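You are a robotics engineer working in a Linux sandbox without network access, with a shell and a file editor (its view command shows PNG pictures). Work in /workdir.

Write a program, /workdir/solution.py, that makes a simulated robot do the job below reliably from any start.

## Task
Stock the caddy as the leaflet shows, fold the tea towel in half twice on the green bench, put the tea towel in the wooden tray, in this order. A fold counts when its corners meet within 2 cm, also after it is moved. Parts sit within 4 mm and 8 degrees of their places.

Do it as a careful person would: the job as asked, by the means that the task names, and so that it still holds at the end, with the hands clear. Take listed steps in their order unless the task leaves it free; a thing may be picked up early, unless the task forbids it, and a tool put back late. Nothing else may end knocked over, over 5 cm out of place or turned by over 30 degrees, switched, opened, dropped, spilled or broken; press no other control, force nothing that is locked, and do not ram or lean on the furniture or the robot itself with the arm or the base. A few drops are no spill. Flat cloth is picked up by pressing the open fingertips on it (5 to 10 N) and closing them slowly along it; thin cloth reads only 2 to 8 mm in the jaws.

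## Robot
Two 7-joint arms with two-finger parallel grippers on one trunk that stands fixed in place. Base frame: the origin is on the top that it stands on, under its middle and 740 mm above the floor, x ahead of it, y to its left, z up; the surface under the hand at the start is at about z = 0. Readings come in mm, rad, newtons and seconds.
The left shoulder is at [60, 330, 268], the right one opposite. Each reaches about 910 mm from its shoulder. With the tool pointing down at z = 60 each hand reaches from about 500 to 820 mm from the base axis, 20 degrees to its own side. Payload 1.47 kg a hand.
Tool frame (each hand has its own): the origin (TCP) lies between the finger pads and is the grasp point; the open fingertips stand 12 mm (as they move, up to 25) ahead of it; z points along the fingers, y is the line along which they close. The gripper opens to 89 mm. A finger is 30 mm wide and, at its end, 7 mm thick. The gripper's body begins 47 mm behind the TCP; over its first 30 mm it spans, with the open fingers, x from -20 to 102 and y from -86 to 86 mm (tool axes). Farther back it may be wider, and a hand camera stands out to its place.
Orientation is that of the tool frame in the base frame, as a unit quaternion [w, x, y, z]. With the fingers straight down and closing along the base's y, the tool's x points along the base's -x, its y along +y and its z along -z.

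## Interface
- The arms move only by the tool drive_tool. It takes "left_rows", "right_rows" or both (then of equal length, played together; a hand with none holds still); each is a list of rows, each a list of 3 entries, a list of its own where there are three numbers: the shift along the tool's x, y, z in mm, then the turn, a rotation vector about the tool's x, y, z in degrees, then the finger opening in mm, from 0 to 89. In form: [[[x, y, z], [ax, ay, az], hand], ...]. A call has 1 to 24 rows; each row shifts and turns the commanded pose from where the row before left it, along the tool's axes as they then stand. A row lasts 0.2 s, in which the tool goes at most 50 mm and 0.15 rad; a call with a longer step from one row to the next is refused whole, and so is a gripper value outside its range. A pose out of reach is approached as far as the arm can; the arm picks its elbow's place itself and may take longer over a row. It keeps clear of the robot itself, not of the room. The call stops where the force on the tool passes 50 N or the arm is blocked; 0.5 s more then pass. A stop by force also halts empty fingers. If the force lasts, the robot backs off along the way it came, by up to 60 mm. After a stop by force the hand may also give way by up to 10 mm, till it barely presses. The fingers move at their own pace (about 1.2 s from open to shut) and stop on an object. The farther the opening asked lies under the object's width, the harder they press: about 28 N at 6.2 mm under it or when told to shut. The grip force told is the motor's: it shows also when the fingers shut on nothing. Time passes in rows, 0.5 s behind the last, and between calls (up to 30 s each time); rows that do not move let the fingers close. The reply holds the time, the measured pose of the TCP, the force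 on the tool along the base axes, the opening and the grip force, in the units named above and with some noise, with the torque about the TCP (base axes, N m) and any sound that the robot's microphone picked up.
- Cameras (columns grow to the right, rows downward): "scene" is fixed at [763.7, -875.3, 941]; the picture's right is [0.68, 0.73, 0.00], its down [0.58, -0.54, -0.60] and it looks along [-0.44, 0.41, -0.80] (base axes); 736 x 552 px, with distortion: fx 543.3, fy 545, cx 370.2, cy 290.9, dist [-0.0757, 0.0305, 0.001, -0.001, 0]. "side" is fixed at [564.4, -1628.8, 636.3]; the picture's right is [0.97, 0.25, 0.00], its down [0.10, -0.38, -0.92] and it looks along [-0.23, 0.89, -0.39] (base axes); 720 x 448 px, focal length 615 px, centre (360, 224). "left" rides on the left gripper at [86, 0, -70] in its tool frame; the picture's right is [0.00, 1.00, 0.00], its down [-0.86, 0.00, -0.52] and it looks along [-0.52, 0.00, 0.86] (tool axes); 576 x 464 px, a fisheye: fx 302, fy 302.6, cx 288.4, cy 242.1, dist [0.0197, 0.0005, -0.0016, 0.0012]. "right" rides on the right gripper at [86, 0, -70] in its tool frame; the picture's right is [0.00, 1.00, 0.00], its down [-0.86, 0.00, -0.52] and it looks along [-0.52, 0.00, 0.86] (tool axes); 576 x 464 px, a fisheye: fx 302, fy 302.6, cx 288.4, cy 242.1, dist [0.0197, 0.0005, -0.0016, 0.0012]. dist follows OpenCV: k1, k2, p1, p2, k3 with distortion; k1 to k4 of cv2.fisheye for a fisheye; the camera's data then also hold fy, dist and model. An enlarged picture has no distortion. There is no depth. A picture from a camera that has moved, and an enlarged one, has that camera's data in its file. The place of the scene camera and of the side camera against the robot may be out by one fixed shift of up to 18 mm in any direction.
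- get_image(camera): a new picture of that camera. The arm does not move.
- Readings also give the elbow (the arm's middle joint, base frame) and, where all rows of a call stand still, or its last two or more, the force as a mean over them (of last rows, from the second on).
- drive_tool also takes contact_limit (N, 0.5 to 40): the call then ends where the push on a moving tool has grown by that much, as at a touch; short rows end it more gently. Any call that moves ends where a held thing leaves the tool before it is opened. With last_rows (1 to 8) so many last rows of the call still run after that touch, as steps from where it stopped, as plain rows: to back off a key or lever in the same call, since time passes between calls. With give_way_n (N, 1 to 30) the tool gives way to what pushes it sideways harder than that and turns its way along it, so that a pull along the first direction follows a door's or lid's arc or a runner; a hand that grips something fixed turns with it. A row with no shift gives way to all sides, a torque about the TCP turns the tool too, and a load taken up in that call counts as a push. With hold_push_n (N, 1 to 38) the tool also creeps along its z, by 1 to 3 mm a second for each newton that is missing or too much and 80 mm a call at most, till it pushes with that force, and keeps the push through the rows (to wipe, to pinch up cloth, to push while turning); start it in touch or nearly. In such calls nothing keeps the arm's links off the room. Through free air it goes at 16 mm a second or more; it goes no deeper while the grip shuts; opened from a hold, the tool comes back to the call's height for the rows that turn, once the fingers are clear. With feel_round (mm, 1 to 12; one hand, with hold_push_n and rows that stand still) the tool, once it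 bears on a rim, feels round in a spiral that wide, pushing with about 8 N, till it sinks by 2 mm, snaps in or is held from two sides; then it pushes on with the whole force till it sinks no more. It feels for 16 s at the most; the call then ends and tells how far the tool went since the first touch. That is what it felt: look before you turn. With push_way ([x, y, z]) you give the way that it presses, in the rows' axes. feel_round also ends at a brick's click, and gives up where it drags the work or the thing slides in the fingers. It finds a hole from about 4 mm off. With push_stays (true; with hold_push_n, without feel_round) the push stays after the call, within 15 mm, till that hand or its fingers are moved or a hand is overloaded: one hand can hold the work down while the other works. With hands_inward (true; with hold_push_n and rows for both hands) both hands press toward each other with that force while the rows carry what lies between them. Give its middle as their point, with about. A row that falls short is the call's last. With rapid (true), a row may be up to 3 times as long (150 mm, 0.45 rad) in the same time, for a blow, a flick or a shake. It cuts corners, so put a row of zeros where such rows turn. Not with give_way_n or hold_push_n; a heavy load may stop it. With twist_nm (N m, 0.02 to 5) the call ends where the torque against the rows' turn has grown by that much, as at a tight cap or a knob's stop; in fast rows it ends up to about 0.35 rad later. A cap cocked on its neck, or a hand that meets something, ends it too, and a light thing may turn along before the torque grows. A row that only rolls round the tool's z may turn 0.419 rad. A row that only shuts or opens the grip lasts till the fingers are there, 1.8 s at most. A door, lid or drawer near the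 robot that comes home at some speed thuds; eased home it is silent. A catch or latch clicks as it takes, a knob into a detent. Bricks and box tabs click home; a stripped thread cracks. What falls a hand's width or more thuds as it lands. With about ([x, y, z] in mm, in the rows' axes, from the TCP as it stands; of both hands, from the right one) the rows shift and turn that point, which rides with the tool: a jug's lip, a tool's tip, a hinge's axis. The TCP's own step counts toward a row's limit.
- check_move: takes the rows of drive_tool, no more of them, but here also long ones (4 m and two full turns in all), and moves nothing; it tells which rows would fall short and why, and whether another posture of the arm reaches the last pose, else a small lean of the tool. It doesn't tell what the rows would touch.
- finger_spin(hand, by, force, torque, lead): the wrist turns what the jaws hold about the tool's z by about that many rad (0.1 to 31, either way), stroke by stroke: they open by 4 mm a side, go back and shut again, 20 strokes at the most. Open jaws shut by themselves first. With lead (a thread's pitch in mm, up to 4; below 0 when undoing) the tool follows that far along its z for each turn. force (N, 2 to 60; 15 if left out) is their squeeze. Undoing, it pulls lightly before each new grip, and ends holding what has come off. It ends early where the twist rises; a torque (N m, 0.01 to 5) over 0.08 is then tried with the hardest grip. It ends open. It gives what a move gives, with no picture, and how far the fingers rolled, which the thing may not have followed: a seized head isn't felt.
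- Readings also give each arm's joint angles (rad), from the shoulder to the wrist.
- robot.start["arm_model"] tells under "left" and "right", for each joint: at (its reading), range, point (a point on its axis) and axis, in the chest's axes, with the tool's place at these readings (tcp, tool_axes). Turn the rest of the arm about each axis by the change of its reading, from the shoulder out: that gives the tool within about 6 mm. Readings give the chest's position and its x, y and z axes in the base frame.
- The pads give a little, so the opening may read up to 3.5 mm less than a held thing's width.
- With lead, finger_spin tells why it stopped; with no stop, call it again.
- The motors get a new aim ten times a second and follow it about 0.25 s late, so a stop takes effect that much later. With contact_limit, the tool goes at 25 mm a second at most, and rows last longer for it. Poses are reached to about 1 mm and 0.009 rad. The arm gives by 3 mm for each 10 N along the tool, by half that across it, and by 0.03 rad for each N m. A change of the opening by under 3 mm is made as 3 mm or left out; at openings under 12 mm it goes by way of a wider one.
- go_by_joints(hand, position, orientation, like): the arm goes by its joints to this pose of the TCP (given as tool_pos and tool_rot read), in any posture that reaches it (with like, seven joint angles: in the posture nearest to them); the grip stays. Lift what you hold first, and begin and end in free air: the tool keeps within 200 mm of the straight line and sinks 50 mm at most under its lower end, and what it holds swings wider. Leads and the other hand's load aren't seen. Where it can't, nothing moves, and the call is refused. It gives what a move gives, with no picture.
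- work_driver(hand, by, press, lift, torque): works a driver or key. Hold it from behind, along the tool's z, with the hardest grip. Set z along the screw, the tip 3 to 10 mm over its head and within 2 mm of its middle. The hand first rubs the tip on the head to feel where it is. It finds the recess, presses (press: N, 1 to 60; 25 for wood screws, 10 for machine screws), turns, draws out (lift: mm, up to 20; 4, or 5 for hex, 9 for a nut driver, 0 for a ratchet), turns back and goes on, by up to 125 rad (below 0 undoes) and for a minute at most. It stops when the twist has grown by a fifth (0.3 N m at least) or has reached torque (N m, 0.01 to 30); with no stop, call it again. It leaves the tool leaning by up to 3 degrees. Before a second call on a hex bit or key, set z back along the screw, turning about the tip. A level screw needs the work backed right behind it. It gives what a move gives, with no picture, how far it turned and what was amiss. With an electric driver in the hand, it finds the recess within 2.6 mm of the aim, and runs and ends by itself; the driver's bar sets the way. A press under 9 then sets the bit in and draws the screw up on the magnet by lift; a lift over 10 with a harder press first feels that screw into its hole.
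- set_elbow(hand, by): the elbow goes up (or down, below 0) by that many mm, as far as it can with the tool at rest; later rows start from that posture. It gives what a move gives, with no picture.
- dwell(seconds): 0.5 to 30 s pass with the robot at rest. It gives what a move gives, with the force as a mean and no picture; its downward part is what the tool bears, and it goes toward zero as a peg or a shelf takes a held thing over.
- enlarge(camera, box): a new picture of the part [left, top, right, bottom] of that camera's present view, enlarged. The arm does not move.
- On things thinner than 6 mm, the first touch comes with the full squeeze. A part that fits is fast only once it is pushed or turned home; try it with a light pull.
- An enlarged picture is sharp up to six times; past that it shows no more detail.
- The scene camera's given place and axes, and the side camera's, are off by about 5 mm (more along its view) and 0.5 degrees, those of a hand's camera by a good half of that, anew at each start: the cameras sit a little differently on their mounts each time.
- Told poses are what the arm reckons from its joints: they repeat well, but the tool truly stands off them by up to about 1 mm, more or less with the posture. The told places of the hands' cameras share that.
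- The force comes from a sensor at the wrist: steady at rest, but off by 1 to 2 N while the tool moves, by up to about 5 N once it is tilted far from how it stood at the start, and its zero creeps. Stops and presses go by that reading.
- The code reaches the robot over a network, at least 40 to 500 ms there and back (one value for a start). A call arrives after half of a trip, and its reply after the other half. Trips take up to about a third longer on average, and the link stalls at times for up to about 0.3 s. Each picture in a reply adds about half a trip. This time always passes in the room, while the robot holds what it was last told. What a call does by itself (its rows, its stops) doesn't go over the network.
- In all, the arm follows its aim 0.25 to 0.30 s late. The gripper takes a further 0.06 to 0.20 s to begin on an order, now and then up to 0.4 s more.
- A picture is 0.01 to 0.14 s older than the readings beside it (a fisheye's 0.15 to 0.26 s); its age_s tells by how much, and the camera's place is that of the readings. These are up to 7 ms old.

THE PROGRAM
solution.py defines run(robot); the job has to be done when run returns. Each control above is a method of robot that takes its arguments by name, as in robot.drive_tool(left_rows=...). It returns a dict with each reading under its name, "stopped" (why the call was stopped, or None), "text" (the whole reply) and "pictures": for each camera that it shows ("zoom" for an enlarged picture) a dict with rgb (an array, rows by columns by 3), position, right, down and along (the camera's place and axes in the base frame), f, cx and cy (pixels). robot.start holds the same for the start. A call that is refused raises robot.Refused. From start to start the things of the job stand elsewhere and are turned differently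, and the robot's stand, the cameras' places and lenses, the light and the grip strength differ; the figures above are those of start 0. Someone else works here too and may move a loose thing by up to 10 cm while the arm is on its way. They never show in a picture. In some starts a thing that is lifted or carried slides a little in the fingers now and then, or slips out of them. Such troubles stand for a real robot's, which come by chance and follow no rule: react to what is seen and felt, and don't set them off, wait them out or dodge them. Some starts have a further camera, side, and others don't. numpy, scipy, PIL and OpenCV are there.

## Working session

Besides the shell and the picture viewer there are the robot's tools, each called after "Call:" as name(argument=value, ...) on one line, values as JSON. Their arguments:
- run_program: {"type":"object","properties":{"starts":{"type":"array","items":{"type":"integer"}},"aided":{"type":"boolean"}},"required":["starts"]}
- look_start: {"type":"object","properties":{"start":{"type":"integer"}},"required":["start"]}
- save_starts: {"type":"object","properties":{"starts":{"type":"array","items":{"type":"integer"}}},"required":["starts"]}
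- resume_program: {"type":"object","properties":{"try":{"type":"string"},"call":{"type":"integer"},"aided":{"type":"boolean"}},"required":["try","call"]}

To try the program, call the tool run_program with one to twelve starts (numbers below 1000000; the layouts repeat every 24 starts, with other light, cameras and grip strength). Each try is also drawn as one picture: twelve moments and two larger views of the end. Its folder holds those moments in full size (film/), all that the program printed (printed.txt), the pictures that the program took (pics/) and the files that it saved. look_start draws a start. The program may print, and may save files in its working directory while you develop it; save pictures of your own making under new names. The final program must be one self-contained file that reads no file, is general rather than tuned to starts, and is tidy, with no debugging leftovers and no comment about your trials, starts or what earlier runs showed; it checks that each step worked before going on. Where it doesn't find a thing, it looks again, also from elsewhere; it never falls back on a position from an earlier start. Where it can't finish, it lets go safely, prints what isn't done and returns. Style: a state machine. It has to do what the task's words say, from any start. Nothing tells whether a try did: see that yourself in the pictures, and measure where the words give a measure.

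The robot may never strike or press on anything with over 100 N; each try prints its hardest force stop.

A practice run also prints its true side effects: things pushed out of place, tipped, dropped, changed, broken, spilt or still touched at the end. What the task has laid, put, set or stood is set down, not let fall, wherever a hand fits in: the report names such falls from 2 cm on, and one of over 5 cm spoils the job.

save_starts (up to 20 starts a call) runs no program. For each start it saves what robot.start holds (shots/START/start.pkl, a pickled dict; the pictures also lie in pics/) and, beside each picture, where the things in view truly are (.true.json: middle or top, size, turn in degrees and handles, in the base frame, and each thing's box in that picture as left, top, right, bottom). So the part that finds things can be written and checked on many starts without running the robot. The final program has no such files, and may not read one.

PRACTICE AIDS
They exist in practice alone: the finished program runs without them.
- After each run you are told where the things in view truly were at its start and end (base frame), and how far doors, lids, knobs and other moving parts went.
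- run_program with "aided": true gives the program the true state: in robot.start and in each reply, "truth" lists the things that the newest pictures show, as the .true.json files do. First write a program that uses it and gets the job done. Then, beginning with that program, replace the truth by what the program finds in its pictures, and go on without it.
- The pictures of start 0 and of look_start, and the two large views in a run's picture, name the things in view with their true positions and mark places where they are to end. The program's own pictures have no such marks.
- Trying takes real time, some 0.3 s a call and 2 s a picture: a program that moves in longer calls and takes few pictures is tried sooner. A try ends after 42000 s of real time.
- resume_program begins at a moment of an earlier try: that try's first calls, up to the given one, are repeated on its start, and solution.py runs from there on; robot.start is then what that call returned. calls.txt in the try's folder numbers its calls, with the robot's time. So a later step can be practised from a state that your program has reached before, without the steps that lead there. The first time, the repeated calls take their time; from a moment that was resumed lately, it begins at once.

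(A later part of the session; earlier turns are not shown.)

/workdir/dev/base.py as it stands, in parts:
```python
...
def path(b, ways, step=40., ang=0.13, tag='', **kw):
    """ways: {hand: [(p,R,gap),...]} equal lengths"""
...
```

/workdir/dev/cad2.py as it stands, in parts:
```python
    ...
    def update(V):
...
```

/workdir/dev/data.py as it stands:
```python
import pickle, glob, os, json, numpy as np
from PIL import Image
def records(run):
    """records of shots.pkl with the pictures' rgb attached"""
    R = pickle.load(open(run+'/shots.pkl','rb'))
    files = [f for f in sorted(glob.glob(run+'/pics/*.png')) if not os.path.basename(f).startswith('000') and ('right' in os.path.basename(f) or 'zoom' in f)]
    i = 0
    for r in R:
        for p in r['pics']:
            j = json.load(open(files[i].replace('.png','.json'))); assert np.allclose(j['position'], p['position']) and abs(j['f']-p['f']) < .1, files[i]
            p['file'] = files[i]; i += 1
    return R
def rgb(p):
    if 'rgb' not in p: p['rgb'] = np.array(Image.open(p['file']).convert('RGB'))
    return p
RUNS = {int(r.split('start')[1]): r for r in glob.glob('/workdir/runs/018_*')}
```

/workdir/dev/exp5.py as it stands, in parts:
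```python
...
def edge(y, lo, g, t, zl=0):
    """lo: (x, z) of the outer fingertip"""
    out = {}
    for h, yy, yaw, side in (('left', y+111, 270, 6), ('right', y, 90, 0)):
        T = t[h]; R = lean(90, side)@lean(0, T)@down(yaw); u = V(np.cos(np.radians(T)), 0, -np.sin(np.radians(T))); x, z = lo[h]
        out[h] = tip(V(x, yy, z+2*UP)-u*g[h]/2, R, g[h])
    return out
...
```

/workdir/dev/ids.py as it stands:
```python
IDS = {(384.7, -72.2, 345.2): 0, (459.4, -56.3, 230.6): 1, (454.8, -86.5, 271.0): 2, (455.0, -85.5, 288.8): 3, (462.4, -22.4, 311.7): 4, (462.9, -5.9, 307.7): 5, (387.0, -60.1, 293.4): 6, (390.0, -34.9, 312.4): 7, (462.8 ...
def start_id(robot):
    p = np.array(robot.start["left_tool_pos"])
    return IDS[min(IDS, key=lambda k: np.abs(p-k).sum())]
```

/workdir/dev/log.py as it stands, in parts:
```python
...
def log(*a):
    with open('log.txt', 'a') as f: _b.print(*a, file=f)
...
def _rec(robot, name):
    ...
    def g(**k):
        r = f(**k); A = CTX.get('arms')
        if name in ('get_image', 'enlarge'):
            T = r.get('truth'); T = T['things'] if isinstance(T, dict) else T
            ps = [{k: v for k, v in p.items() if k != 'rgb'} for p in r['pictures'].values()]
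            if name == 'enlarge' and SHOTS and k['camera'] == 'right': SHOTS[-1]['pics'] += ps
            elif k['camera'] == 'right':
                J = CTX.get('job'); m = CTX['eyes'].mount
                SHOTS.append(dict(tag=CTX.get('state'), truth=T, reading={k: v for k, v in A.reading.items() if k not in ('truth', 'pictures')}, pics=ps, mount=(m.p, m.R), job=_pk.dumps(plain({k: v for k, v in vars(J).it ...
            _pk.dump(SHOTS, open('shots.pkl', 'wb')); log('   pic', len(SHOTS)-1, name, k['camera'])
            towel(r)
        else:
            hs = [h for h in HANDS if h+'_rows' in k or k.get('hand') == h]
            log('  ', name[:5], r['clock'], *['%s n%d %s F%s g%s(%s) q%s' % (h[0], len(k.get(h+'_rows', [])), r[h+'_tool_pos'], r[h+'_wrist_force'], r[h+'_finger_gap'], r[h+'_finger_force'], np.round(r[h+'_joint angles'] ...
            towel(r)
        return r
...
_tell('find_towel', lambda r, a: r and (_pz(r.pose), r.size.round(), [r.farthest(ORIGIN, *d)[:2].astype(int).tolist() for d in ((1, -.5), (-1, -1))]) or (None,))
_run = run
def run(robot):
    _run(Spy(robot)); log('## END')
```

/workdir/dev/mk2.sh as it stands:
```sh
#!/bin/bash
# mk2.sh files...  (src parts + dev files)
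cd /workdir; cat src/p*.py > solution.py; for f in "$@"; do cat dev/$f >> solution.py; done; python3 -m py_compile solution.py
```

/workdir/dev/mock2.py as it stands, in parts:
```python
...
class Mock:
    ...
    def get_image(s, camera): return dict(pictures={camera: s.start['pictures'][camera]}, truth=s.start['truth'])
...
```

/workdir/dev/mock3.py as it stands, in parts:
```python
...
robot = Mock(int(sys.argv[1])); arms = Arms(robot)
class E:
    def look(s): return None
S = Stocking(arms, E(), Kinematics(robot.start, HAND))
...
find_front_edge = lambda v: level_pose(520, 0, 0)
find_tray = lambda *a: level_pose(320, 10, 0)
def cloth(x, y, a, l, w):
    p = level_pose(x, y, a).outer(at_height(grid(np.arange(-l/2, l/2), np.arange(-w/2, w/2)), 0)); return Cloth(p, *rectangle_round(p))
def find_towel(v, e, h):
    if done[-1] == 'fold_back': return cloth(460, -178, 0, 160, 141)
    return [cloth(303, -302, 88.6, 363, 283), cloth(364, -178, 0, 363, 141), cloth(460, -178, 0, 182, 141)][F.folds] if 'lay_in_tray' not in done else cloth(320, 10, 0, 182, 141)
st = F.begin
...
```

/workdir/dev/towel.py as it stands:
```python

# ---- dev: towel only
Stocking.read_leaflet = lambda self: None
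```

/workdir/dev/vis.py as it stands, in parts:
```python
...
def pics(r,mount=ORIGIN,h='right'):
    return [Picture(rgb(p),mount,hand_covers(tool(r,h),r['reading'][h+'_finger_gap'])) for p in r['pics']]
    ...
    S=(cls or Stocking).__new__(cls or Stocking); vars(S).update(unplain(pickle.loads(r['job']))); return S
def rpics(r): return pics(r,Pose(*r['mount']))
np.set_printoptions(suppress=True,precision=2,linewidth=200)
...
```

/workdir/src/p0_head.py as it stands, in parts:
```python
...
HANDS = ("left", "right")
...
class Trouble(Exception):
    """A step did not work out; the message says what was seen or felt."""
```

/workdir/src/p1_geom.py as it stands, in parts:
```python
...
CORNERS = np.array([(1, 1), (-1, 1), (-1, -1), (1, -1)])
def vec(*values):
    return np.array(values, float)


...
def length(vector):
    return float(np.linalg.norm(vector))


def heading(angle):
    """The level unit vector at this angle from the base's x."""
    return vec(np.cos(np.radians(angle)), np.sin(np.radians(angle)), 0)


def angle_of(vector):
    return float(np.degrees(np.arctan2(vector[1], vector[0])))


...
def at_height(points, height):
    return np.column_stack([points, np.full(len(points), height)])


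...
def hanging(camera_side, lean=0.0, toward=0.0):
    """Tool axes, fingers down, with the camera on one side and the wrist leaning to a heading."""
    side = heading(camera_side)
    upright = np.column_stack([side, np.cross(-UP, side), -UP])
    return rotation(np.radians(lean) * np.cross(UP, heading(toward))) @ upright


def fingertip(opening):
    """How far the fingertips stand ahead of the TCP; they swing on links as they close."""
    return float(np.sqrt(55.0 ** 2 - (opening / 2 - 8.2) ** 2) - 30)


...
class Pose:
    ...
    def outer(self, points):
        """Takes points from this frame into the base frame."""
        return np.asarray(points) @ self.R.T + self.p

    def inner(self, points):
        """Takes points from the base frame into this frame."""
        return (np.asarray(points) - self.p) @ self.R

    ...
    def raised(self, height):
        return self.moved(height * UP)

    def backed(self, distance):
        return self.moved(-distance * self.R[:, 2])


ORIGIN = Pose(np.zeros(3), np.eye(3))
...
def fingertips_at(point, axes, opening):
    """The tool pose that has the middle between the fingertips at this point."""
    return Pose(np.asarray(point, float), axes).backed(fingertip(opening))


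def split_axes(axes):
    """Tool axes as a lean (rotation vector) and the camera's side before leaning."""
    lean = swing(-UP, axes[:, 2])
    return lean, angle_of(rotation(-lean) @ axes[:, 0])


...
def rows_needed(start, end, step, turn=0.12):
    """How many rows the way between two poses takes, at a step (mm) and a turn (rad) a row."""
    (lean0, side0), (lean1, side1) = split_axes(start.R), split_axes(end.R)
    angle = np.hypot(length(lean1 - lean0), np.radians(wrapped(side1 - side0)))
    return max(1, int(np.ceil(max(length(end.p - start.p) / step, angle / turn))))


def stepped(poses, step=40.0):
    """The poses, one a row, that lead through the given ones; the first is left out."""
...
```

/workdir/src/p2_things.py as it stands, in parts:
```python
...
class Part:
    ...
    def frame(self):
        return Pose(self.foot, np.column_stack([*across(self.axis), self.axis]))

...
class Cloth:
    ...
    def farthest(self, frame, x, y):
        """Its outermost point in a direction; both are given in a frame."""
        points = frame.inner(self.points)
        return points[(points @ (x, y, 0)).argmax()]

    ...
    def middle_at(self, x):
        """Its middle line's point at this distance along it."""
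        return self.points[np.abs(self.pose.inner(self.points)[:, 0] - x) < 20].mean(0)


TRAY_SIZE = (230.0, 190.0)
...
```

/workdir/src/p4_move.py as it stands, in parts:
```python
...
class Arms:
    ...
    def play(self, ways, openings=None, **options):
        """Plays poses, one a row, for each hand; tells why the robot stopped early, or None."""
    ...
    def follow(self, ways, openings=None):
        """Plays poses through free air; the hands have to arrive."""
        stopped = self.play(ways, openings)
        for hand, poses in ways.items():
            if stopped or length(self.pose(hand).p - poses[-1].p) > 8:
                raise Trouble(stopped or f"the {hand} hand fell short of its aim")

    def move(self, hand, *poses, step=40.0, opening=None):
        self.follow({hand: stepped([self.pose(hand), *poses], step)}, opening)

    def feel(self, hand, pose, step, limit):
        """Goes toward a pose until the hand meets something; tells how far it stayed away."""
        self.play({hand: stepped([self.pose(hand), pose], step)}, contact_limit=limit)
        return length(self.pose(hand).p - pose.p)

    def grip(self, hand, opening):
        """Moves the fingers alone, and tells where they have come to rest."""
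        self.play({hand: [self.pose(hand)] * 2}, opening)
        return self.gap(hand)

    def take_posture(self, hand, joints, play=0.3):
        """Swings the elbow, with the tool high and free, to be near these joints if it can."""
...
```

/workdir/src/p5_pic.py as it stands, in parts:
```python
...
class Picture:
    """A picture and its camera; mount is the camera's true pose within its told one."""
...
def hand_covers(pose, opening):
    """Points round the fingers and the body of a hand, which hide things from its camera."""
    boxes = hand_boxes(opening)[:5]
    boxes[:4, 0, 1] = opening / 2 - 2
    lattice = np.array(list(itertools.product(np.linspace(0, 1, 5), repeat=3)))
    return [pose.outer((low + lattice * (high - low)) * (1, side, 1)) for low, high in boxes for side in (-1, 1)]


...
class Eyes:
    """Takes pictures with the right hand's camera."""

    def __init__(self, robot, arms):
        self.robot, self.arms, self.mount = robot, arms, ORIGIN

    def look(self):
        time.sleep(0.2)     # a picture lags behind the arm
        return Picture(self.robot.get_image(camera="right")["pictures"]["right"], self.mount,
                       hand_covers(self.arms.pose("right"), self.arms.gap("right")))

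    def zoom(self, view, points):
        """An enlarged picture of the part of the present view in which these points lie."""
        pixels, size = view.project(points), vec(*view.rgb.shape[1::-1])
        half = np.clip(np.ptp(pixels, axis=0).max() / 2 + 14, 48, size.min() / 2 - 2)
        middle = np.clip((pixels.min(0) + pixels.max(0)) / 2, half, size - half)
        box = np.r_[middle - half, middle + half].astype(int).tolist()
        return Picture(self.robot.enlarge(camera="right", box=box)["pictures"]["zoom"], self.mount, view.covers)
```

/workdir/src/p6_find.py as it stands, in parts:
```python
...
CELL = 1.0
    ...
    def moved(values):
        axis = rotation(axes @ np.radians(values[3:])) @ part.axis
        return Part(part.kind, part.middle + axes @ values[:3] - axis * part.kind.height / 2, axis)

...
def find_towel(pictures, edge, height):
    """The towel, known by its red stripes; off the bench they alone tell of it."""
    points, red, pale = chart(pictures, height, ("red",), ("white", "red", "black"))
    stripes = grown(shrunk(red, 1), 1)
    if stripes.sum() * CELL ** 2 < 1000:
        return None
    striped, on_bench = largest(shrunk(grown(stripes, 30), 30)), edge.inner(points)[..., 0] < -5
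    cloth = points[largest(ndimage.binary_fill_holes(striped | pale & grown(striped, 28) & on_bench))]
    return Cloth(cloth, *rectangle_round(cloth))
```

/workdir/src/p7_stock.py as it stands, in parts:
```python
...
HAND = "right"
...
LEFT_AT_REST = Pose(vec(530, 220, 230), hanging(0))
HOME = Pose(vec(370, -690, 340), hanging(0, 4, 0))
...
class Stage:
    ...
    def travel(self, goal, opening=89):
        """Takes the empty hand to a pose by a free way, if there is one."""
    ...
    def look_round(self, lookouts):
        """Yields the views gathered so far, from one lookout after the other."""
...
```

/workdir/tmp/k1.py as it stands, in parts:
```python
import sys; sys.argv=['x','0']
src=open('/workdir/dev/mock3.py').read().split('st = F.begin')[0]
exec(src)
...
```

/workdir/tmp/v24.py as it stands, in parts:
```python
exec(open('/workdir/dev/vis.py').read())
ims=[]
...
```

```bash
cd /workdir && python3 - <<'E'
import re
p='src/p6_find.py'; s=open(p).read(); s=s.replace('("red",), ("white", "red", "black"))','("red",), ("white", "red"))'); open(p,'w').write(s)
p='src/p5_pic.py'; s=open(p).read()
s=s.replace('''    """Takes pictures with the right hand's camera."""
''','''    """Takes pictures with the hands' cameras; only the right one's true mount is worked out."""
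''')
s=s.replace('''    def look(self):
        time.sleep(0.2)     # a picture lags behind the arm
        return Picture(self.robot.get_image(camera="right")["pictures"]["right"], self.mount,
                       hand_covers(self.arms.pose("right"), self.arms.gap("right")))
''','''    def look(self, hand="right"):
        time.sleep(0.2)     # a picture lags behind the arm
        return Picture(self.robot.get_image(camera=hand)["pictures"][hand], self.mount if hand == "right" else ORIGIN,
                       hand_covers(self.arms.pose(hand), self.arms.gap(hand)))
''')
open(p,'w').write(s)
E
cat > src/p8_fold.py <<'E'

# ---------------------------------------------------------------------------- folding the towel

ELBOW_UP_JOINTS = (-0.9, 0.0, 0.1, 1.7, -0.1, 1.5, -0.8)
PINCH_JOINTS = (0.5, -0.55, -0.8, 2.6, -0.46, 1.0, -1.5)        # the elbow is clear of the wall
TOWEL_LOOKOUTS = [Pose(vec(x, y, 330), hanging(0)) for x, y in ((400, -280), (440, -170), (400, -420), (420, 0))]
LEFT_ON_WATCH = Pose(vec(560, 10, 130), hanging(0, 12, 0))      # sees the bench's edge from in front
PINCH_OPENING = 50.0
PINCH_BIAS = -3.0           # off the middle line, since the upper layer takes the inner bend
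LAYING_DRIFT = 5.0          # along the fold, to lay the ends square
OVERHANG = 28.0             # of an end over the bench's edge, so that a finger gets under it
BITE = 22.0                 # how much of such an end the fingers take
STRIP_INSET = 70.0          # how far from the open side they take it
PACKET_INSET = 64.0
OVERLAP = 2.0               # by how much the upper half is laid further, for its wider bend
SCOOP_LEAN = 42.0
CLOTH_GAPS = (0.9, 18.0)    # what the shut jaws read with cloth in them

# The two hands swing the hanging towel through a quarter turn along this bow, on which both arms
# reach: x, y and angle of the line between their fingertips, and each wrist's lean.
BOW = ((430, -275, -16, 0, 0), (470, -230, -34, 4, 0), (480, -185, -52, 10, 8), (455, -150, -70, 16, 18),
       (395, -170, -86, 22, 26))
# Then they lay it down on a curve that keeps it taut, so that no edge is tucked under: how far
# they have yet to go and how high they are, as shares of the towel's half, and each wrist's lean.
LAYING = ((1.06, 1.03, 22, 28), (0.9, 0.88, 22, 28), (0.72, 0.8, 22, 27), (0.55, 0.71, 21, 25), (0.35, 0.56, 20, 22),
          (0.2, 0.41, 18, 20), (0.09, 0.25, 17, 18), (0, 0.085, 16, 16))


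def pair(station, span, opening):
    """Both tools' poses at a station: (x, y, angle, left lean, right lean, z) of their fingertips."""
    x, y, angle, *leans, z = station
    return {hand: fingertips_at(vec(x, y, z) + sign * span / 2 * heading(angle + 90),
                                hanging(angle + 90, lean, angle + 180), opening)
            for hand, sign, lean in zip(HANDS, (1, -1), leans)}


def scoop(frame, x, z, lean, opening=0.0):
    """The tool pose, closing along a frame's x, that has the outer fingertip at this x and z."""
    axes = frame.R @ hanging(-90, lean, 0)
    return fingertips_at(frame.outer(vec(x, 0, z)) + opening / 2 * axes[:, 1], axes, opening)


class Folding(Stage):
    """The first fold is draped from both hands so that one end of the strip juts over the bench's
    edge, where one hand can take both layers between its fingers. That hand turns the strip end
    for end and folds it outward. Then all four corners jut out, and the towel is carried by them."""

    def __init__(self, stocking):
        super().__init__(stocking.arms, stocking.eyes, stocking.kinematics)
        self.fixtures = stocking.obstacles()
        self.edge = self.tray = self.towel = self.open_size = self.station = None
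        self.line = None        # a frame on the bench's edge; the hand works along its x
        self.folds = 0
        self.grip_x = 0.0       # where on the line the fingertips took the towel's end
        self.jut = 0.0          # how far that end was seen to jut out, from in front

    def obstacles(self):
        return self.fixtures

    @property
    def span(self):
        """How far apart the two hands pinch."""
        return 0.745 * self.open_size[0]

    def count_folds(self, towel):
        """How often a towel of this outline is folded, corner on corner; None if it is none such."""
        for folds, shares in enumerate(((1, 1), (1, 0.5), (0.5, 0.5))):
            excess = towel.size - self.open_size * shares
            if -25 < excess.min() and excess.max() < 25:
                return folds
        return None

    def is_in_tray(self, towel):
        return (np.abs(self.tray.inner(towel.points)[:, :2]) < vec(*TRAY_SIZE) / 2 + 3).all()

    def look_at_towel(self, hand=HAND):
        towel = find_towel([self.eyes.look(hand)], self.edge, 2)
        if towel is None:
            raise Trouble("the towel is no longer to be seen")
        return towel

    def jut_seen_by(self, hand):
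        """How far the towel's end reaches over the edge; seen from in front, its droop counts too."""
        return self.look_at_towel(hand).farthest(self.line, 1, -0.5)[0]

    def line_beside(self, towel, inset):
        """A frame on the bench's edge, this far in from where the towel's open side crosses it."""
        points = self.edge.inner(towel.points)
        side = points[(-20 < points[:, 0]) & (points[:, 0] < -5), 1]
        if not len(side):
            raise Trouble("the towel does not reach the bench's edge")
        return self.edge.moved((side.min() + inset) * self.edge.R[:, 1])

    def check_hold(self, *hands):
        for hand in hands:
            if not CLOTH_GAPS[0] < self.arms.gap(hand) < CLOTH_GAPS[1]:
                raise Trouble(f"the towel is not in the {hand} hand's fingers")

    def move_both(self, stations, step, opening=0.0):
        ways = {hand: [] for hand in HANDS}
        for start, end in zip([self.station, *stations], stations):
            first, last = pair(start, self.span, opening), pair(end, self.span, opening)
            count = max(rows_needed(first[hand], last[hand], step, 0.08) for hand in HANDS)
            for station in np.linspace(start, end, count + 1)[1:]:
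                for hand, pose in pair(station, self.span, opening).items():
                    ways[hand].append(pose)
        self.station = stations[-1]
        self.arms.follow(ways)

    def sweep(self, points, step):
        """Takes the shut fingertips along the line, through points of (x, z, lean)."""
        self.arms.move(HAND, *[scoop(self.line, *point) for point in points], step=step)
        self.check_hold(HAND)

    def go_over_end(self, inset, opening):
        self.line = self.line_beside(self.towel, inset)
        if not self.travel(scoop(self.line, OVERHANG + 16, 110, 10, opening), opening):
            raise Trouble("there is no way to the towel's end")

    def grip_end(self, opening):
        """Gets one finger under the end that juts over the bench's edge, and shuts the fingers."""
        self.arms.move(HAND, scoop(self.line, OVERHANG + 16, 50, SCOOP_LEAN, opening), step=30)
        jut, aside, _ = self.look_at_towel().farthest(self.line, 1, -0.5)
        if not (14 < jut < 60 and -80 < aside < -10):
            raise Trouble("the towel's end does not jut over the bench's edge as it has to")
        self.arms.move(HAND, scoop(self.line, jut + 6, -22, SCOOP_LEAN, opening), step=25)
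        x = max(jut - BITE - 3, 6)
        short = self.arms.feel(HAND, scoop(self.line, x, -23, SCOOP_LEAN, opening), 5, 6)
        x += short + 4 if short > 2.5 else 0
        self.arms.move(HAND, *[scoop(self.line, x, z, SCOOP_LEAN, opening) for z in (-20, 12)], step=7)
        openings = np.r_[np.linspace(opening, 0, 8)[1:], 0, 0, 0]
        self.arms.follow({HAND: [scoop(self.line, x, 12, SCOOP_LEAN, gap) for gap in openings]}, openings)
        self.check_hold(HAND)
        self.grip_x = x

    def slip_off(self, opening):
        """Opens the fingers a little and draws them off the cloth along their length."""
        here = self.arms.pose(HAND)
        self.arms.follow({HAND: [here] * 3}, np.linspace(0, opening, 4)[1:])
        self.arms.move(HAND, here.backed(42).moved(6 * self.line.R[:, 0]), step=10)
        self.arms.move(HAND, scoop(self.line, self.line.inner(here.p)[0] + 15, 130, 5))

    # ---- states

    def begin(self):
        if self.travel(HOME):
            self.arms.take_posture(HAND, ELBOW_UP_JOINTS)
        return self.look_over

    def look_over(self):
        """Sees how far the towel has come, and goes on from there."""
        lookouts, problem = TOWEL_LOOKOUTS[min(self.folds, 1):], "there is no way to a lookout"
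        for views in self.look_round(lookouts):
            self.edge = find_front_edge(views) or self.edge
            self.tray = self.edge and find_tray(views, self.edge) or self.tray
            self.towel = self.tray and find_towel(views, self.edge, 2 + 2 * self.folds)
            if not self.towel or len(self.towel.points) * CELL ** 2 < 0.8 * self.towel.size.prod():
                problem = "the towel is not seen to lie flat" if self.tray else "the tray is not to be seen"
                continue
            if self.open_size is None:
                self.open_size = 2 * (self.towel.corners * CORNERS).mean(0)
            if self.count_folds(self.towel) is None:
                problem = "the towel's corners do not meet"
                continue
            self.folds = self.count_folds(self.towel)
            return (self.pinch, self.take_strip, None if self.is_in_tray(self.towel) else self.lift_out)[self.folds]
        raise Trouble(problem)

    def pinch(self):
        """Pinches the open towel up with both hands, on the line of the first fold."""
        towel = self.towel
        right, left = towel.middle_at(-self.span / 2), towel.middle_at(self.span / 2)
        angle = angle_of(left - right) - 90

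        def station(z):
            return vec(*((left + right) / 2 + PINCH_BIAS * heading(angle))[:2], angle, 0, 0, z)

        self.station = station(140) + (75, 0, 0, 0, 0, 0)
        high = pair(self.station, self.span, PINCH_OPENING)
        if not self.travel(high[HAND], PINCH_OPENING):
            raise Trouble("there is no way to the towel")
        self.arms.take_posture(HAND, PINCH_JOINTS, 0.1)
        self.arms.move("left", high["left"].moved(vec(50, 60, 50)), high["left"], opening=PINCH_OPENING)
        seen = self.look_at_towel()
        if max(length(seen.farthest(towel.pose, -1, y) - towel.farthest(towel.pose, -1, y)) for y in (-1, 1)) > 15:
            raise Trouble("the towel is no longer where it was seen")
        self.move_both([station(40), station(10)], 30, PINCH_OPENING)
        self.move_both([station(1)], 5, PINCH_OPENING)
        openings = np.r_[[PINCH_OPENING] * 2, np.linspace(PINCH_OPENING, 0, 9), 0, 0, 0, 0]
        self.arms.play({hand: [self.arms.pose(hand).backed(fingertip(gap) - fingertip(PINCH_OPENING))
                               for gap in openings] for hand in HANDS}, openings, hold_push_n=8)
        self.arms.follow({hand: [self.arms.pose(hand).raised(height) for height in (7, 14)] for hand in HANDS})
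        self.check_hold(*HANDS)
        self.station = station(14)
        return self.drape

    def drape(self):
        """Lifts the towel till its halves hang together, and lays them down beside the tray."""
        half = self.open_size[1] / 2
        y = min(self.tray.outer(at_height(CORNERS * TRAY_SIZE / 2, 0))[:, 1].min() - 36, -120)
        x = self.edge.outer(vec(OVERHANG + 2 - self.open_size[0] / 2, y - half / 2, 0))[0]
        turn = angle_of(self.edge.R[:, 0]) - 90
        lift = [self.station + (8, 0, 0, 0, 0, 41), vec(*(self.station[:3] + BOW[0][:3]) / 2, 0, 0, half - 28)]
        laying = [vec(x + LAYING_DRIFT * (0.5 - way), y - way * half, turn, *leans, height * half)
                  for way, height, *leans in LAYING]
        self.move_both(lift + [vec(*point, half + 4) for point in BOW] + laying[:1], 22)
        self.check_hold(*HANDS)
        self.move_both(laying[1:], 12)
        openings = (8, 16, 24)
        self.arms.follow({hand: [pair(self.station, self.span, gap)[hand] for gap in openings] for hand in HANDS},
                         openings)
        self.move_both([self.station + (0, 18, 0, 0, 0, 58), self.station + (60, 10, 0, -8, -8, 98)], 35, 24)
        self.arms.move("left", LEFT_AT_REST)
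        self.folds = 1
        return self.look_over

    def take_strip(self):
        self.go_over_end(STRIP_INSET, 72)
        self.arms.move("left", LEFT_ON_WATCH)
        self.jut = self.jut_seen_by("left")
        self.grip_end(72)
        self.sweep([(38, 35, 30)], 16)
        return self.turn_strip

    def turn_strip(self):
        """Lifts the strip off the bench, and trails it back over the edge with its other end out."""
        free = self.open_size[0] - BITE
        self.sweep([(45, 0.45 * free, 12), (40, free - 10, 0)], 22)
        self.sweep([(x * free, z * free, 0) for x, z in ((0, 0.8), (-0.29, 0.75), (-0.5, 0.585), (-0.69, 0.41))], 16)
        return self.draw_in

    def draw_in(self):
        """Draws the strip in, till the loose end juts out just as the held one did."""
        excess = self.jut_seen_by("left") - self.jut
        if excess < -8:
            return self.turn_strip
        if excess > 3:
            self.arms.move(HAND, self.arms.pose(HAND).moved(-min(excess, 20) * self.line.R[:, 0]), step=6)
            return self.draw_in
        self.grip_x += excess
        return self.fold_over

    def fold_over(self):
        """Lays the corners that are held on the other two."""
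        self.arms.move("left", LEFT_AT_REST)
        self.sweep([(OVERHANG - x * self.open_size[0], z * self.open_size[0], lean) for x, z, lean in (
            (0.68, 0.39, 0), (0.49, 0.415, 5), (0.33, 0.355, 10))], 18)
        line, self.line = self.line, self.line_beside(self.look_at_towel(), STRIP_INSET)
        if length(self.line.p - line.p) > 40:
            raise Trouble("the towel's other end is not where it should be")
        self.sweep([(self.grip_x + OVERLAP - x, z, lean) for x, z, lean in ((48, 75, 20), (10, 32, 28), (0, 15, 30))], 12)
        self.slip_off(16)
        self.folds = 2
        return self.look_over

    def lift_out(self):
        """Takes the folded towel by its open end, and lifts it till it hangs."""
        self.go_over_end(PACKET_INSET, 76)
        self.grip_end(76)
        packet = self.open_size[0] / 2
        self.sweep([(-3, 55, 30), (-50, 0.7 * packet, 15), (-100, packet + 3, 5), (-130, packet + 23, 0)], 20)
        return self.lay_in_tray

    def lay_in_tray(self):
        packet = self.open_size[0] / 2
        self.line = self.tray.moved((PACKET_INSET - self.towel.size[1] / 2) * self.tray.R[:, 1])
        self.sweep([(-20, packet + 23, 8), (-88, packet + 18, 12)], 20)
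        tray = find_tray([self.eyes.look()], self.edge)
        if tray is None:
            raise Trouble("the tray is no longer to be seen")
        if length(tray.p - self.tray.p) > 10:
            self.tray = tray
            return self.lay_in_tray
        self.sweep([(-92, packet - 15, 12), (-30, 0.7 * packet, 16), (35, 0.38 * packet, 20), (68, 20, 22)], 12)
        self.slip_off(18)
        return self.look_over

    def recover(self):
        """Lowers what is still held onto the bench, lets go of it and gets the hands clear."""
        for hand in HANDS:
            if self.arms.gap(hand) < CLOTH_GAPS[1]:
                here = self.arms.pose(hand)
                if here.p[2] > 70:
                    inside = here.moved(min(0.0, -20 - self.edge.inner(here.p)[0]) * self.edge.R[:, 0])
                    self.arms.move(hand, inside, step=20)
                    self.arms.feel(hand, inside.raised(50 - here.p[2]), 5, 6)
                self.arms.grip(hand, 30)
        for hand in HANDS:
            here = self.arms.pose(hand)
            if here.p[2] < 110:
                clear = Pose(at_height(here.backed(35).p[None, :2], 150)[0], hanging(split_axes(here.R)[1]))
                self.arms.play({hand: stepped([here, here.backed(35), clear], 20)})
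        self.arms.move("left", LEFT_AT_REST)
        here = self.arms.pose(HAND)
        self.arms.move(HAND, here.moved(vec(max(0.0, 450 - here.p[0]), 0, max(0.0, 200 - here.p[2]))))
        return self.begin
E
sed -n 1,45p src/p1_geom.py | grep -A3 "def at_height"
python3 - <<'E'
p='/workdir/dev/mock3.py'; s=open(p).read()
s=s.replace("def look(s): return None","def look(s, h=None): return None")
s=s.replace("""    if done[-1] == 'fold_back': return cloth(460, -178, 0, 160, 141)
""","""    if done[-1] == 'draw_in': return cloth(366+18*(done.count('draw_in')==1), -178, 0, 363, 141)
""").replace("cloth(364, -178, 0, 363, 141)","cloth(366, -178, 0, 363, 141)").replace("cloth(460, -178, 0, 182","cloth(458, -178, 0, 182")
open(p,'w').write(s)
E
python3 dev/mock3.py 0 v | sed -n '/^begin/,$p' | cut -c1-150
```

```text
begin 16
   joints [-0.92  0.03  0.08  1.68 -0.05  1.48 -0.83]
look_over 16
   6 right 15 [ 400. -280.  330.] [-0.6  -0.57  0.56  2.18  0.29  1.46 -0.15] slack 0.97(j4) ex -69 ey -239 jump 0.08 
pinch 20
   7 right 15 [ 372. -437.  162.] [-0.41 -0.39  0.08  2.63  0.04  0.91 -1.91] slack 0.53(j4) ex -75 ey -243 jump 0.12 
   joints [ 0.5  -0.55 -0.8   2.61 -0.46  1.   -1.5 ]
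   8 left 16 [ 379. -168.  162.] [ 1.11  0.46 -0.13  1.62  0.07  1.07  2.51] slack 0.55(j7) ex 69 ey 323 jump 0.18 
   9 left 6 [ 304. -168.   32.] [ 1.2   0.55 -0.09  1.89  0.07  0.7   2.61] slack 0.44(j7) ex 109 ey 213 jump 0.07 
   9 right 6 [ 297. -437.   32.] [ 0.4  -0.37 -1.02  2.95 -0.7   0.5  -1.49] slack 0.21(j4) ex -89 ey -371 jump 0.19 
   10 left 2 [ 304. -168.   23.] [ 1.2   0.57 -0.09  1.89  0.07  0.68  2.61] slack 0.44(j7) ex 116 ey 184 jump 0.01 
   10 right 2 [ 297. -437.   23.] [ 0.43 -0.31 -1.05  2.95 -0.68  0.44 -1.51] slack 0.21(j4) ex -30 ey -367 jump 0.03 
   11 left 15 [ 304. -168.   25.] [ 1.2   0.56 -0.09  1.89  0.07  0.69  2.61] slack 0.44(j7) ex 117 ey 183 jump 0.00 
   11 right 15 [ 297. -437.   25.] [ 0.42 -0.33 -1.04  2.95 -0.69  0.45 -1.5 ] slack 0.21(j4) ex -26 ey -367 jump 0.01 
   12 left 2 [ 304. -168.   39.] [ 1.2   0.54 -0.09  1.89  0.07  0.72  2.61] slack 0.44(j7) ex 114 ey 190 jump 0.01 
   12 right 2 [ 297. -437.   39.] [ 0.37 -0.42 -0.99  2.95 -0.71  0.55 -1.49] slack 0.21(j4) ex -50 ey -371 jump 0.05 
drape 35
   13 left 19 [ 561. -109.  169.] [ 0.76  0.64 -0.06  1.34  0.04  1.05  1.55] slack 0.44(j7) ex 109 ey 213 jump 0.08 
   13 right 19 [ 384. -313.  169.] [ 0.51 -0.5  -0.43  2.66 -0.3   0.93 -0.54] slack 0.23(j4) ex -97 ey -327 jump 0.12 
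   14 left 19 [ 501. -261.  168.] [0.73 0.81 0.23 1.17 0.1  0.89 0.81] slack 1.22(j4) ex 189 ey 250 jump 0.09 
   14 right 19 [ 231. -259.  167.] [ 0.57 -0.72  0.23  2.83 -0.21  1.36  0.8 ] slack 0.33(j4) ex -102 ey -117 jump 0.13 
   15 left 21 [ 506. -114.   35.] [0.54 0.68 0.22 1.74 0.14 0.55 0.59] slack 1.27(j4) ex 208 ey 236 jump 0.05 
   15 right 21 [ 237. -114.   35.] [ 0.58 -0.05  0.39  2.72 -0.21  0.71  1.15] slack 0.33(j4) ex -95 ey -113 jump 0.04 
   16 left 3 [ 506. -114.   36.] [0.54 0.68 0.22 1.74 0.14 0.55 0.59] slack 1.38(j2) ex 218 ey 234 jump 0.00 
   16 right 3 [ 237. -114.   36.] [ 0.58 -0.05  0.39  2.72 -0.21  0.71  1.15] slack 0.43(j4) ex 47 ey -113 jump 0.00 
   17 left 5 [ 566. -108.  135.] [0.58 0.71 0.15 1.33 0.01 1.02 0.68] slack 1.35(j2) ex 191 ey 257 jump 0.18 
   17 right 5 [ 297. -108.  135.] [ 0.55 -0.29  0.26  2.6  -0.03  0.92  0.82] slack 0.47(j4) ex -10 ey -92 jump 0.11 
   18 left 9 [530. 220. 230.] [ 0.23  0.04 -0.    1.99  0.    1.11  0.23] slack 1.17(j4) ex 72 ey 327 jump 0.13 
look_over 55
   19 right 10 [ 440. -170.  330.] [ 0.42 -0.23 -0.02  1.99 -0.01  1.38  0.4 ] slack 0.59(j4) ex -26 ey -135 jump 0.08 
take_strip 57
   20 right 15 [ 532. -179.  133.] [ 0.36  0.31 -0.08  1.9   0.08  1.1   1.81] slack 1.15(j4) ex 6 ey -196 jump 0.10 
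   21 left 6 [560.  10. 130.] [0.44 0.66 0.12 1.37 0.03 1.29 0.53] slack 1.23(j4) ex 95 ey 320 jump 0.15 
   22 right 5 [ 549. -178.   87.] [ 0.25  0.96 -0.04  1.04  0.18  1.86  1.77] slack 1.09(j4) ex 172 ey -192 jump 0.23 
   23 right 3 [ 537. -178.   15.] [ 0.25  1.01 -0.04  1.16  0.18  1.69  1.74] slack 1.05(j2) ex 294 ey -191 jump 0.06 
   24 right 6 [ 511. -178.   14.] [ 0.27  0.91 -0.04  1.35  0.19  1.6   1.74] slack 1.06(j2) ex 283 ey -191 jump 0.03 
   25 right 6 [ 511. -178.   49.] [ 0.27  0.85 -0.04  1.35  0.19  1.66  1.75] slack 1.15(j2) ex 272 ey -191 jump 0.01 
   26 right 10 [ 542. -178.   30.] [ 0.25  1.01 -0.04  1.12  0.18  1.73  1.75] slack 1.05(j2) ex 276 ey -191 jump 0.04 
   27 right 3 [ 570. -179.   56.] [ 0.28  0.84 -0.06  1.29  0.16  1.53  1.74] slack 1.11(j2) ex 270 ey -191 jump 0.07 
turn_strip 74
   28 right 15 [ 560. -178.  354.] [ 0.39  0.16 -0.1   1.48  0.02  1.5   1.85] slack 1.20(j7) ex 103 ey -192 jump 0.08 
   29 right 24 [ 285. -178.  164.] [ 0.52 -0.64  0.07  2.79  0.05  0.99  2.12] slack 0.36(j4) ex -92 ey -200 jump 0.08 
draw_in 83
   30 right 3 [ 267. -178.  164.] [ 0.54 -0.71  0.09  2.83  0.07  1.02  2.14] slack 0.32(j4) ex -104 ey -218 jump 0.02 
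draw_in 84
fold_over 84
   31 left 6 [530. 220. 230.] [ 0.22  0.04  0.01  1.99 -0.    1.11  0.23] slack 1.17(j4) ex 72 ey 327 jump 0.15 
   32 right 10 [ 433. -179.  152.] [ 0.44 -0.   -0.08  2.25  0.07  1.06  1.89] slack 0.36(j4) ex -93 ey -202 jump 0.08 
   33 right 15 [ 540. -179.   36.] [ 0.31  0.77 -0.09  1.49  0.18  1.41  1.73] slack 0.95(j4) ex 73 ey -190 jump 0.06 
   34 right 3 [ 540. -179.   36.] [ 0.31  0.77 -0.09  1.49  0.18  1.41  1.73] slack 1.29(j2) ex 253 ey -190 jump 0.00 
   35 right 5 [ 567. -179.   72.] [ 0.3   0.81 -0.09  1.3   0.17  1.55  1.74] slack 1.25(j2) ex 255 ey -190 jump 0.04 
   36 right 4 [ 557. -178.  154.] [ 0.41  0.3  -0.14  1.86  0.07  1.07  1.81] slack 1.24(j7) ex 140 ey -191 jump 0.17 
look_over 97
   37 right 15 [ 440. -170.  330.] [ 0.46 -0.23 -0.06  1.99 -0.01  1.38  0.41] slack 1.16(j4) ex 0 ey -196 jump 0.09 
lift_out 101
   38 right 15 [ 529. -184.  133.] [ 0.39  0.3  -0.12  1.91  0.09  1.1   1.79] slack 1.14(j4) ex 7 ey -200 jump 0.09 
   39 right 5 [ 547. -184.   88.] [ 0.26  0.94 -0.08  1.07  0.2   1.85  1.74] slack 1.12(j2) ex 169 ey -196 jump 0.22 
   40 right 3 [ 537. -184.   16.] [ 0.27  1.   -0.08  1.18  0.2   1.69  1.72] slack 1.05(j2) ex 291 ey -195 jump 0.06 
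   41 right 6 [ 509. -184.   15.] [ 0.29  0.9  -0.08  1.37  0.21  1.6   1.71] slack 1.07(j2) ex 280 ey -195 jump 0.04 
   42 right 6 [ 509. -184.   49.] [ 0.29  0.84 -0.08  1.37  0.2   1.66  1.72] slack 1.16(j2) ex 268 ey -195 jump 0.01 
   43 right 10 [ 542. -184.   30.] [ 0.27  1.01 -0.08  1.13  0.2   1.73  1.73] slack 1.05(j2) ex 273 ey -196 jump 0.04 
   44 right 14 [ 390. -184.  228.] [ 0.47 -0.37 -0.05  2.41 -0.02  1.1   2.  ] slack 0.75(j4) ex -33 ey -195 jump 0.16 
lay_in_tray 117
   45 right 15 [237.   4. 223.] [ 0.72 -0.22  0.25  2.27  0.24  1.22  2.43] slack 0.62(j7) ex -30 ey -51 jump 0.04 
   46 right 23 [397.   4.  43.] [0.57 0.5  0.12 1.91 0.21 1.04 2.12] slack 0.63(j7) ex 14 ey -35 jump 0.04 
   47 right 3 [397.   4.  43.] [0.57 0.5  0.12 1.91 0.21 1.04 2.12] slack 0.93(j7) ex 178 ey -35 jump 0.00 
   48 right 5 [419.   4.  82.] [0.55 0.48 0.11 1.82 0.2  1.16 2.12] slack 0.93(j7) ex 175 ey -35 jump 0.02 
   49 right 3 [414.   4. 154.] [0.64 0.19 0.09 2.02 0.05 1.   2.28] slack 0.78(j7) ex 103 ey -38 jump 0.11 
look_over 131
   50 right 15 [ 440. -170.  330.] [ 0.51 -0.23 -0.1   1.99 -0.02  1.38  0.42] slack 0.90(j7) ex 2 ey -56 jump 0.12 
```

```bash
cd /workdir && python3 - <<'E'
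p='src/p8_fold.py'; s=open(p).read()
s=s.replace('''        self.sweep([(x * free, z * free, 0) for x, z in ((0, 0.8), (-0.29, 0.75), (-0.5, 0.585), (-0.69, 0.41))], 16)
''','''        self.sweep([(x * free, z * free, lean) for x, z, lean in (
            (0, 0.8, 0), (-0.29, 0.75, 0), (-0.5, 0.585, 3), (-0.69, 0.41, 6))], 16)
''').replace("(0.68, 0.39, 0), (0.49, 0.415, 5)","(0.68, 0.39, 6), (0.49, 0.415, 8)")
open(p,'w').write(s)
p='dev/log.py'; s=open(p).read()
s=s.replace("elif k['camera'] == 'right':","elif k['camera'] in HANDS:").replace("SHOTS.append(dict(tag=CTX.get('state'),","SHOTS.append(dict(tag=CTX.get('state'), cam=k['camera'],")
s=s.replace("_run = run\n","""if 'Folding' in globals():
    _jut = Folding.jut_seen_by
    def _jut2(self, h):
        r = _jut(self, h); log('      JUT %.1f' % r); return r
    Folding.jut_seen_by = _jut2
_run = run
""")
open(p,'w').write(s)
p='dev/data.py'; s=open(p).read()
s=s.replace("('right' in os.path.basename(f) or 'zoom' in f)","('right' in os.path.basename(f) or 'left' in os.path.basename(f) or 'zoom' in f)")
open(p,'w').write(s)
p='dev/vis.py'; s=open(p).read()
s=s.replace("def rpics(r): return pics(r,Pose(*r['mount']))","def rpics(r): return pics(r,Pose(*r['mount'])) if r.get('cam','right')=='right' else pics(r,ORIGIN,'left')")
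open(p,'w').write(s)
E
cat > dev/var.py <<'E'

# ---- dev: variants
_hold = Folding.check_hold
def _check(self, *h):
    self.eyes.robot.get_image(camera='scene'); return _hold(self, *h)
Folding.check_hold = _check
_run0 = run
def run(robot):
    k = start_id(robot)
    v = dict(LAYING_DRIFT=(5., 0.)[k % 2], PACKET_INSET=(66., 54.)[k//2 % 2])
    globals().update(v); log('## variant', v); _run0(robot)
E
dev/mk2.sh towel.py ids.py var.py log.py && python3 -c "import ast;ast.parse(open('solution.py').read())"
```

```text
(no output)
```

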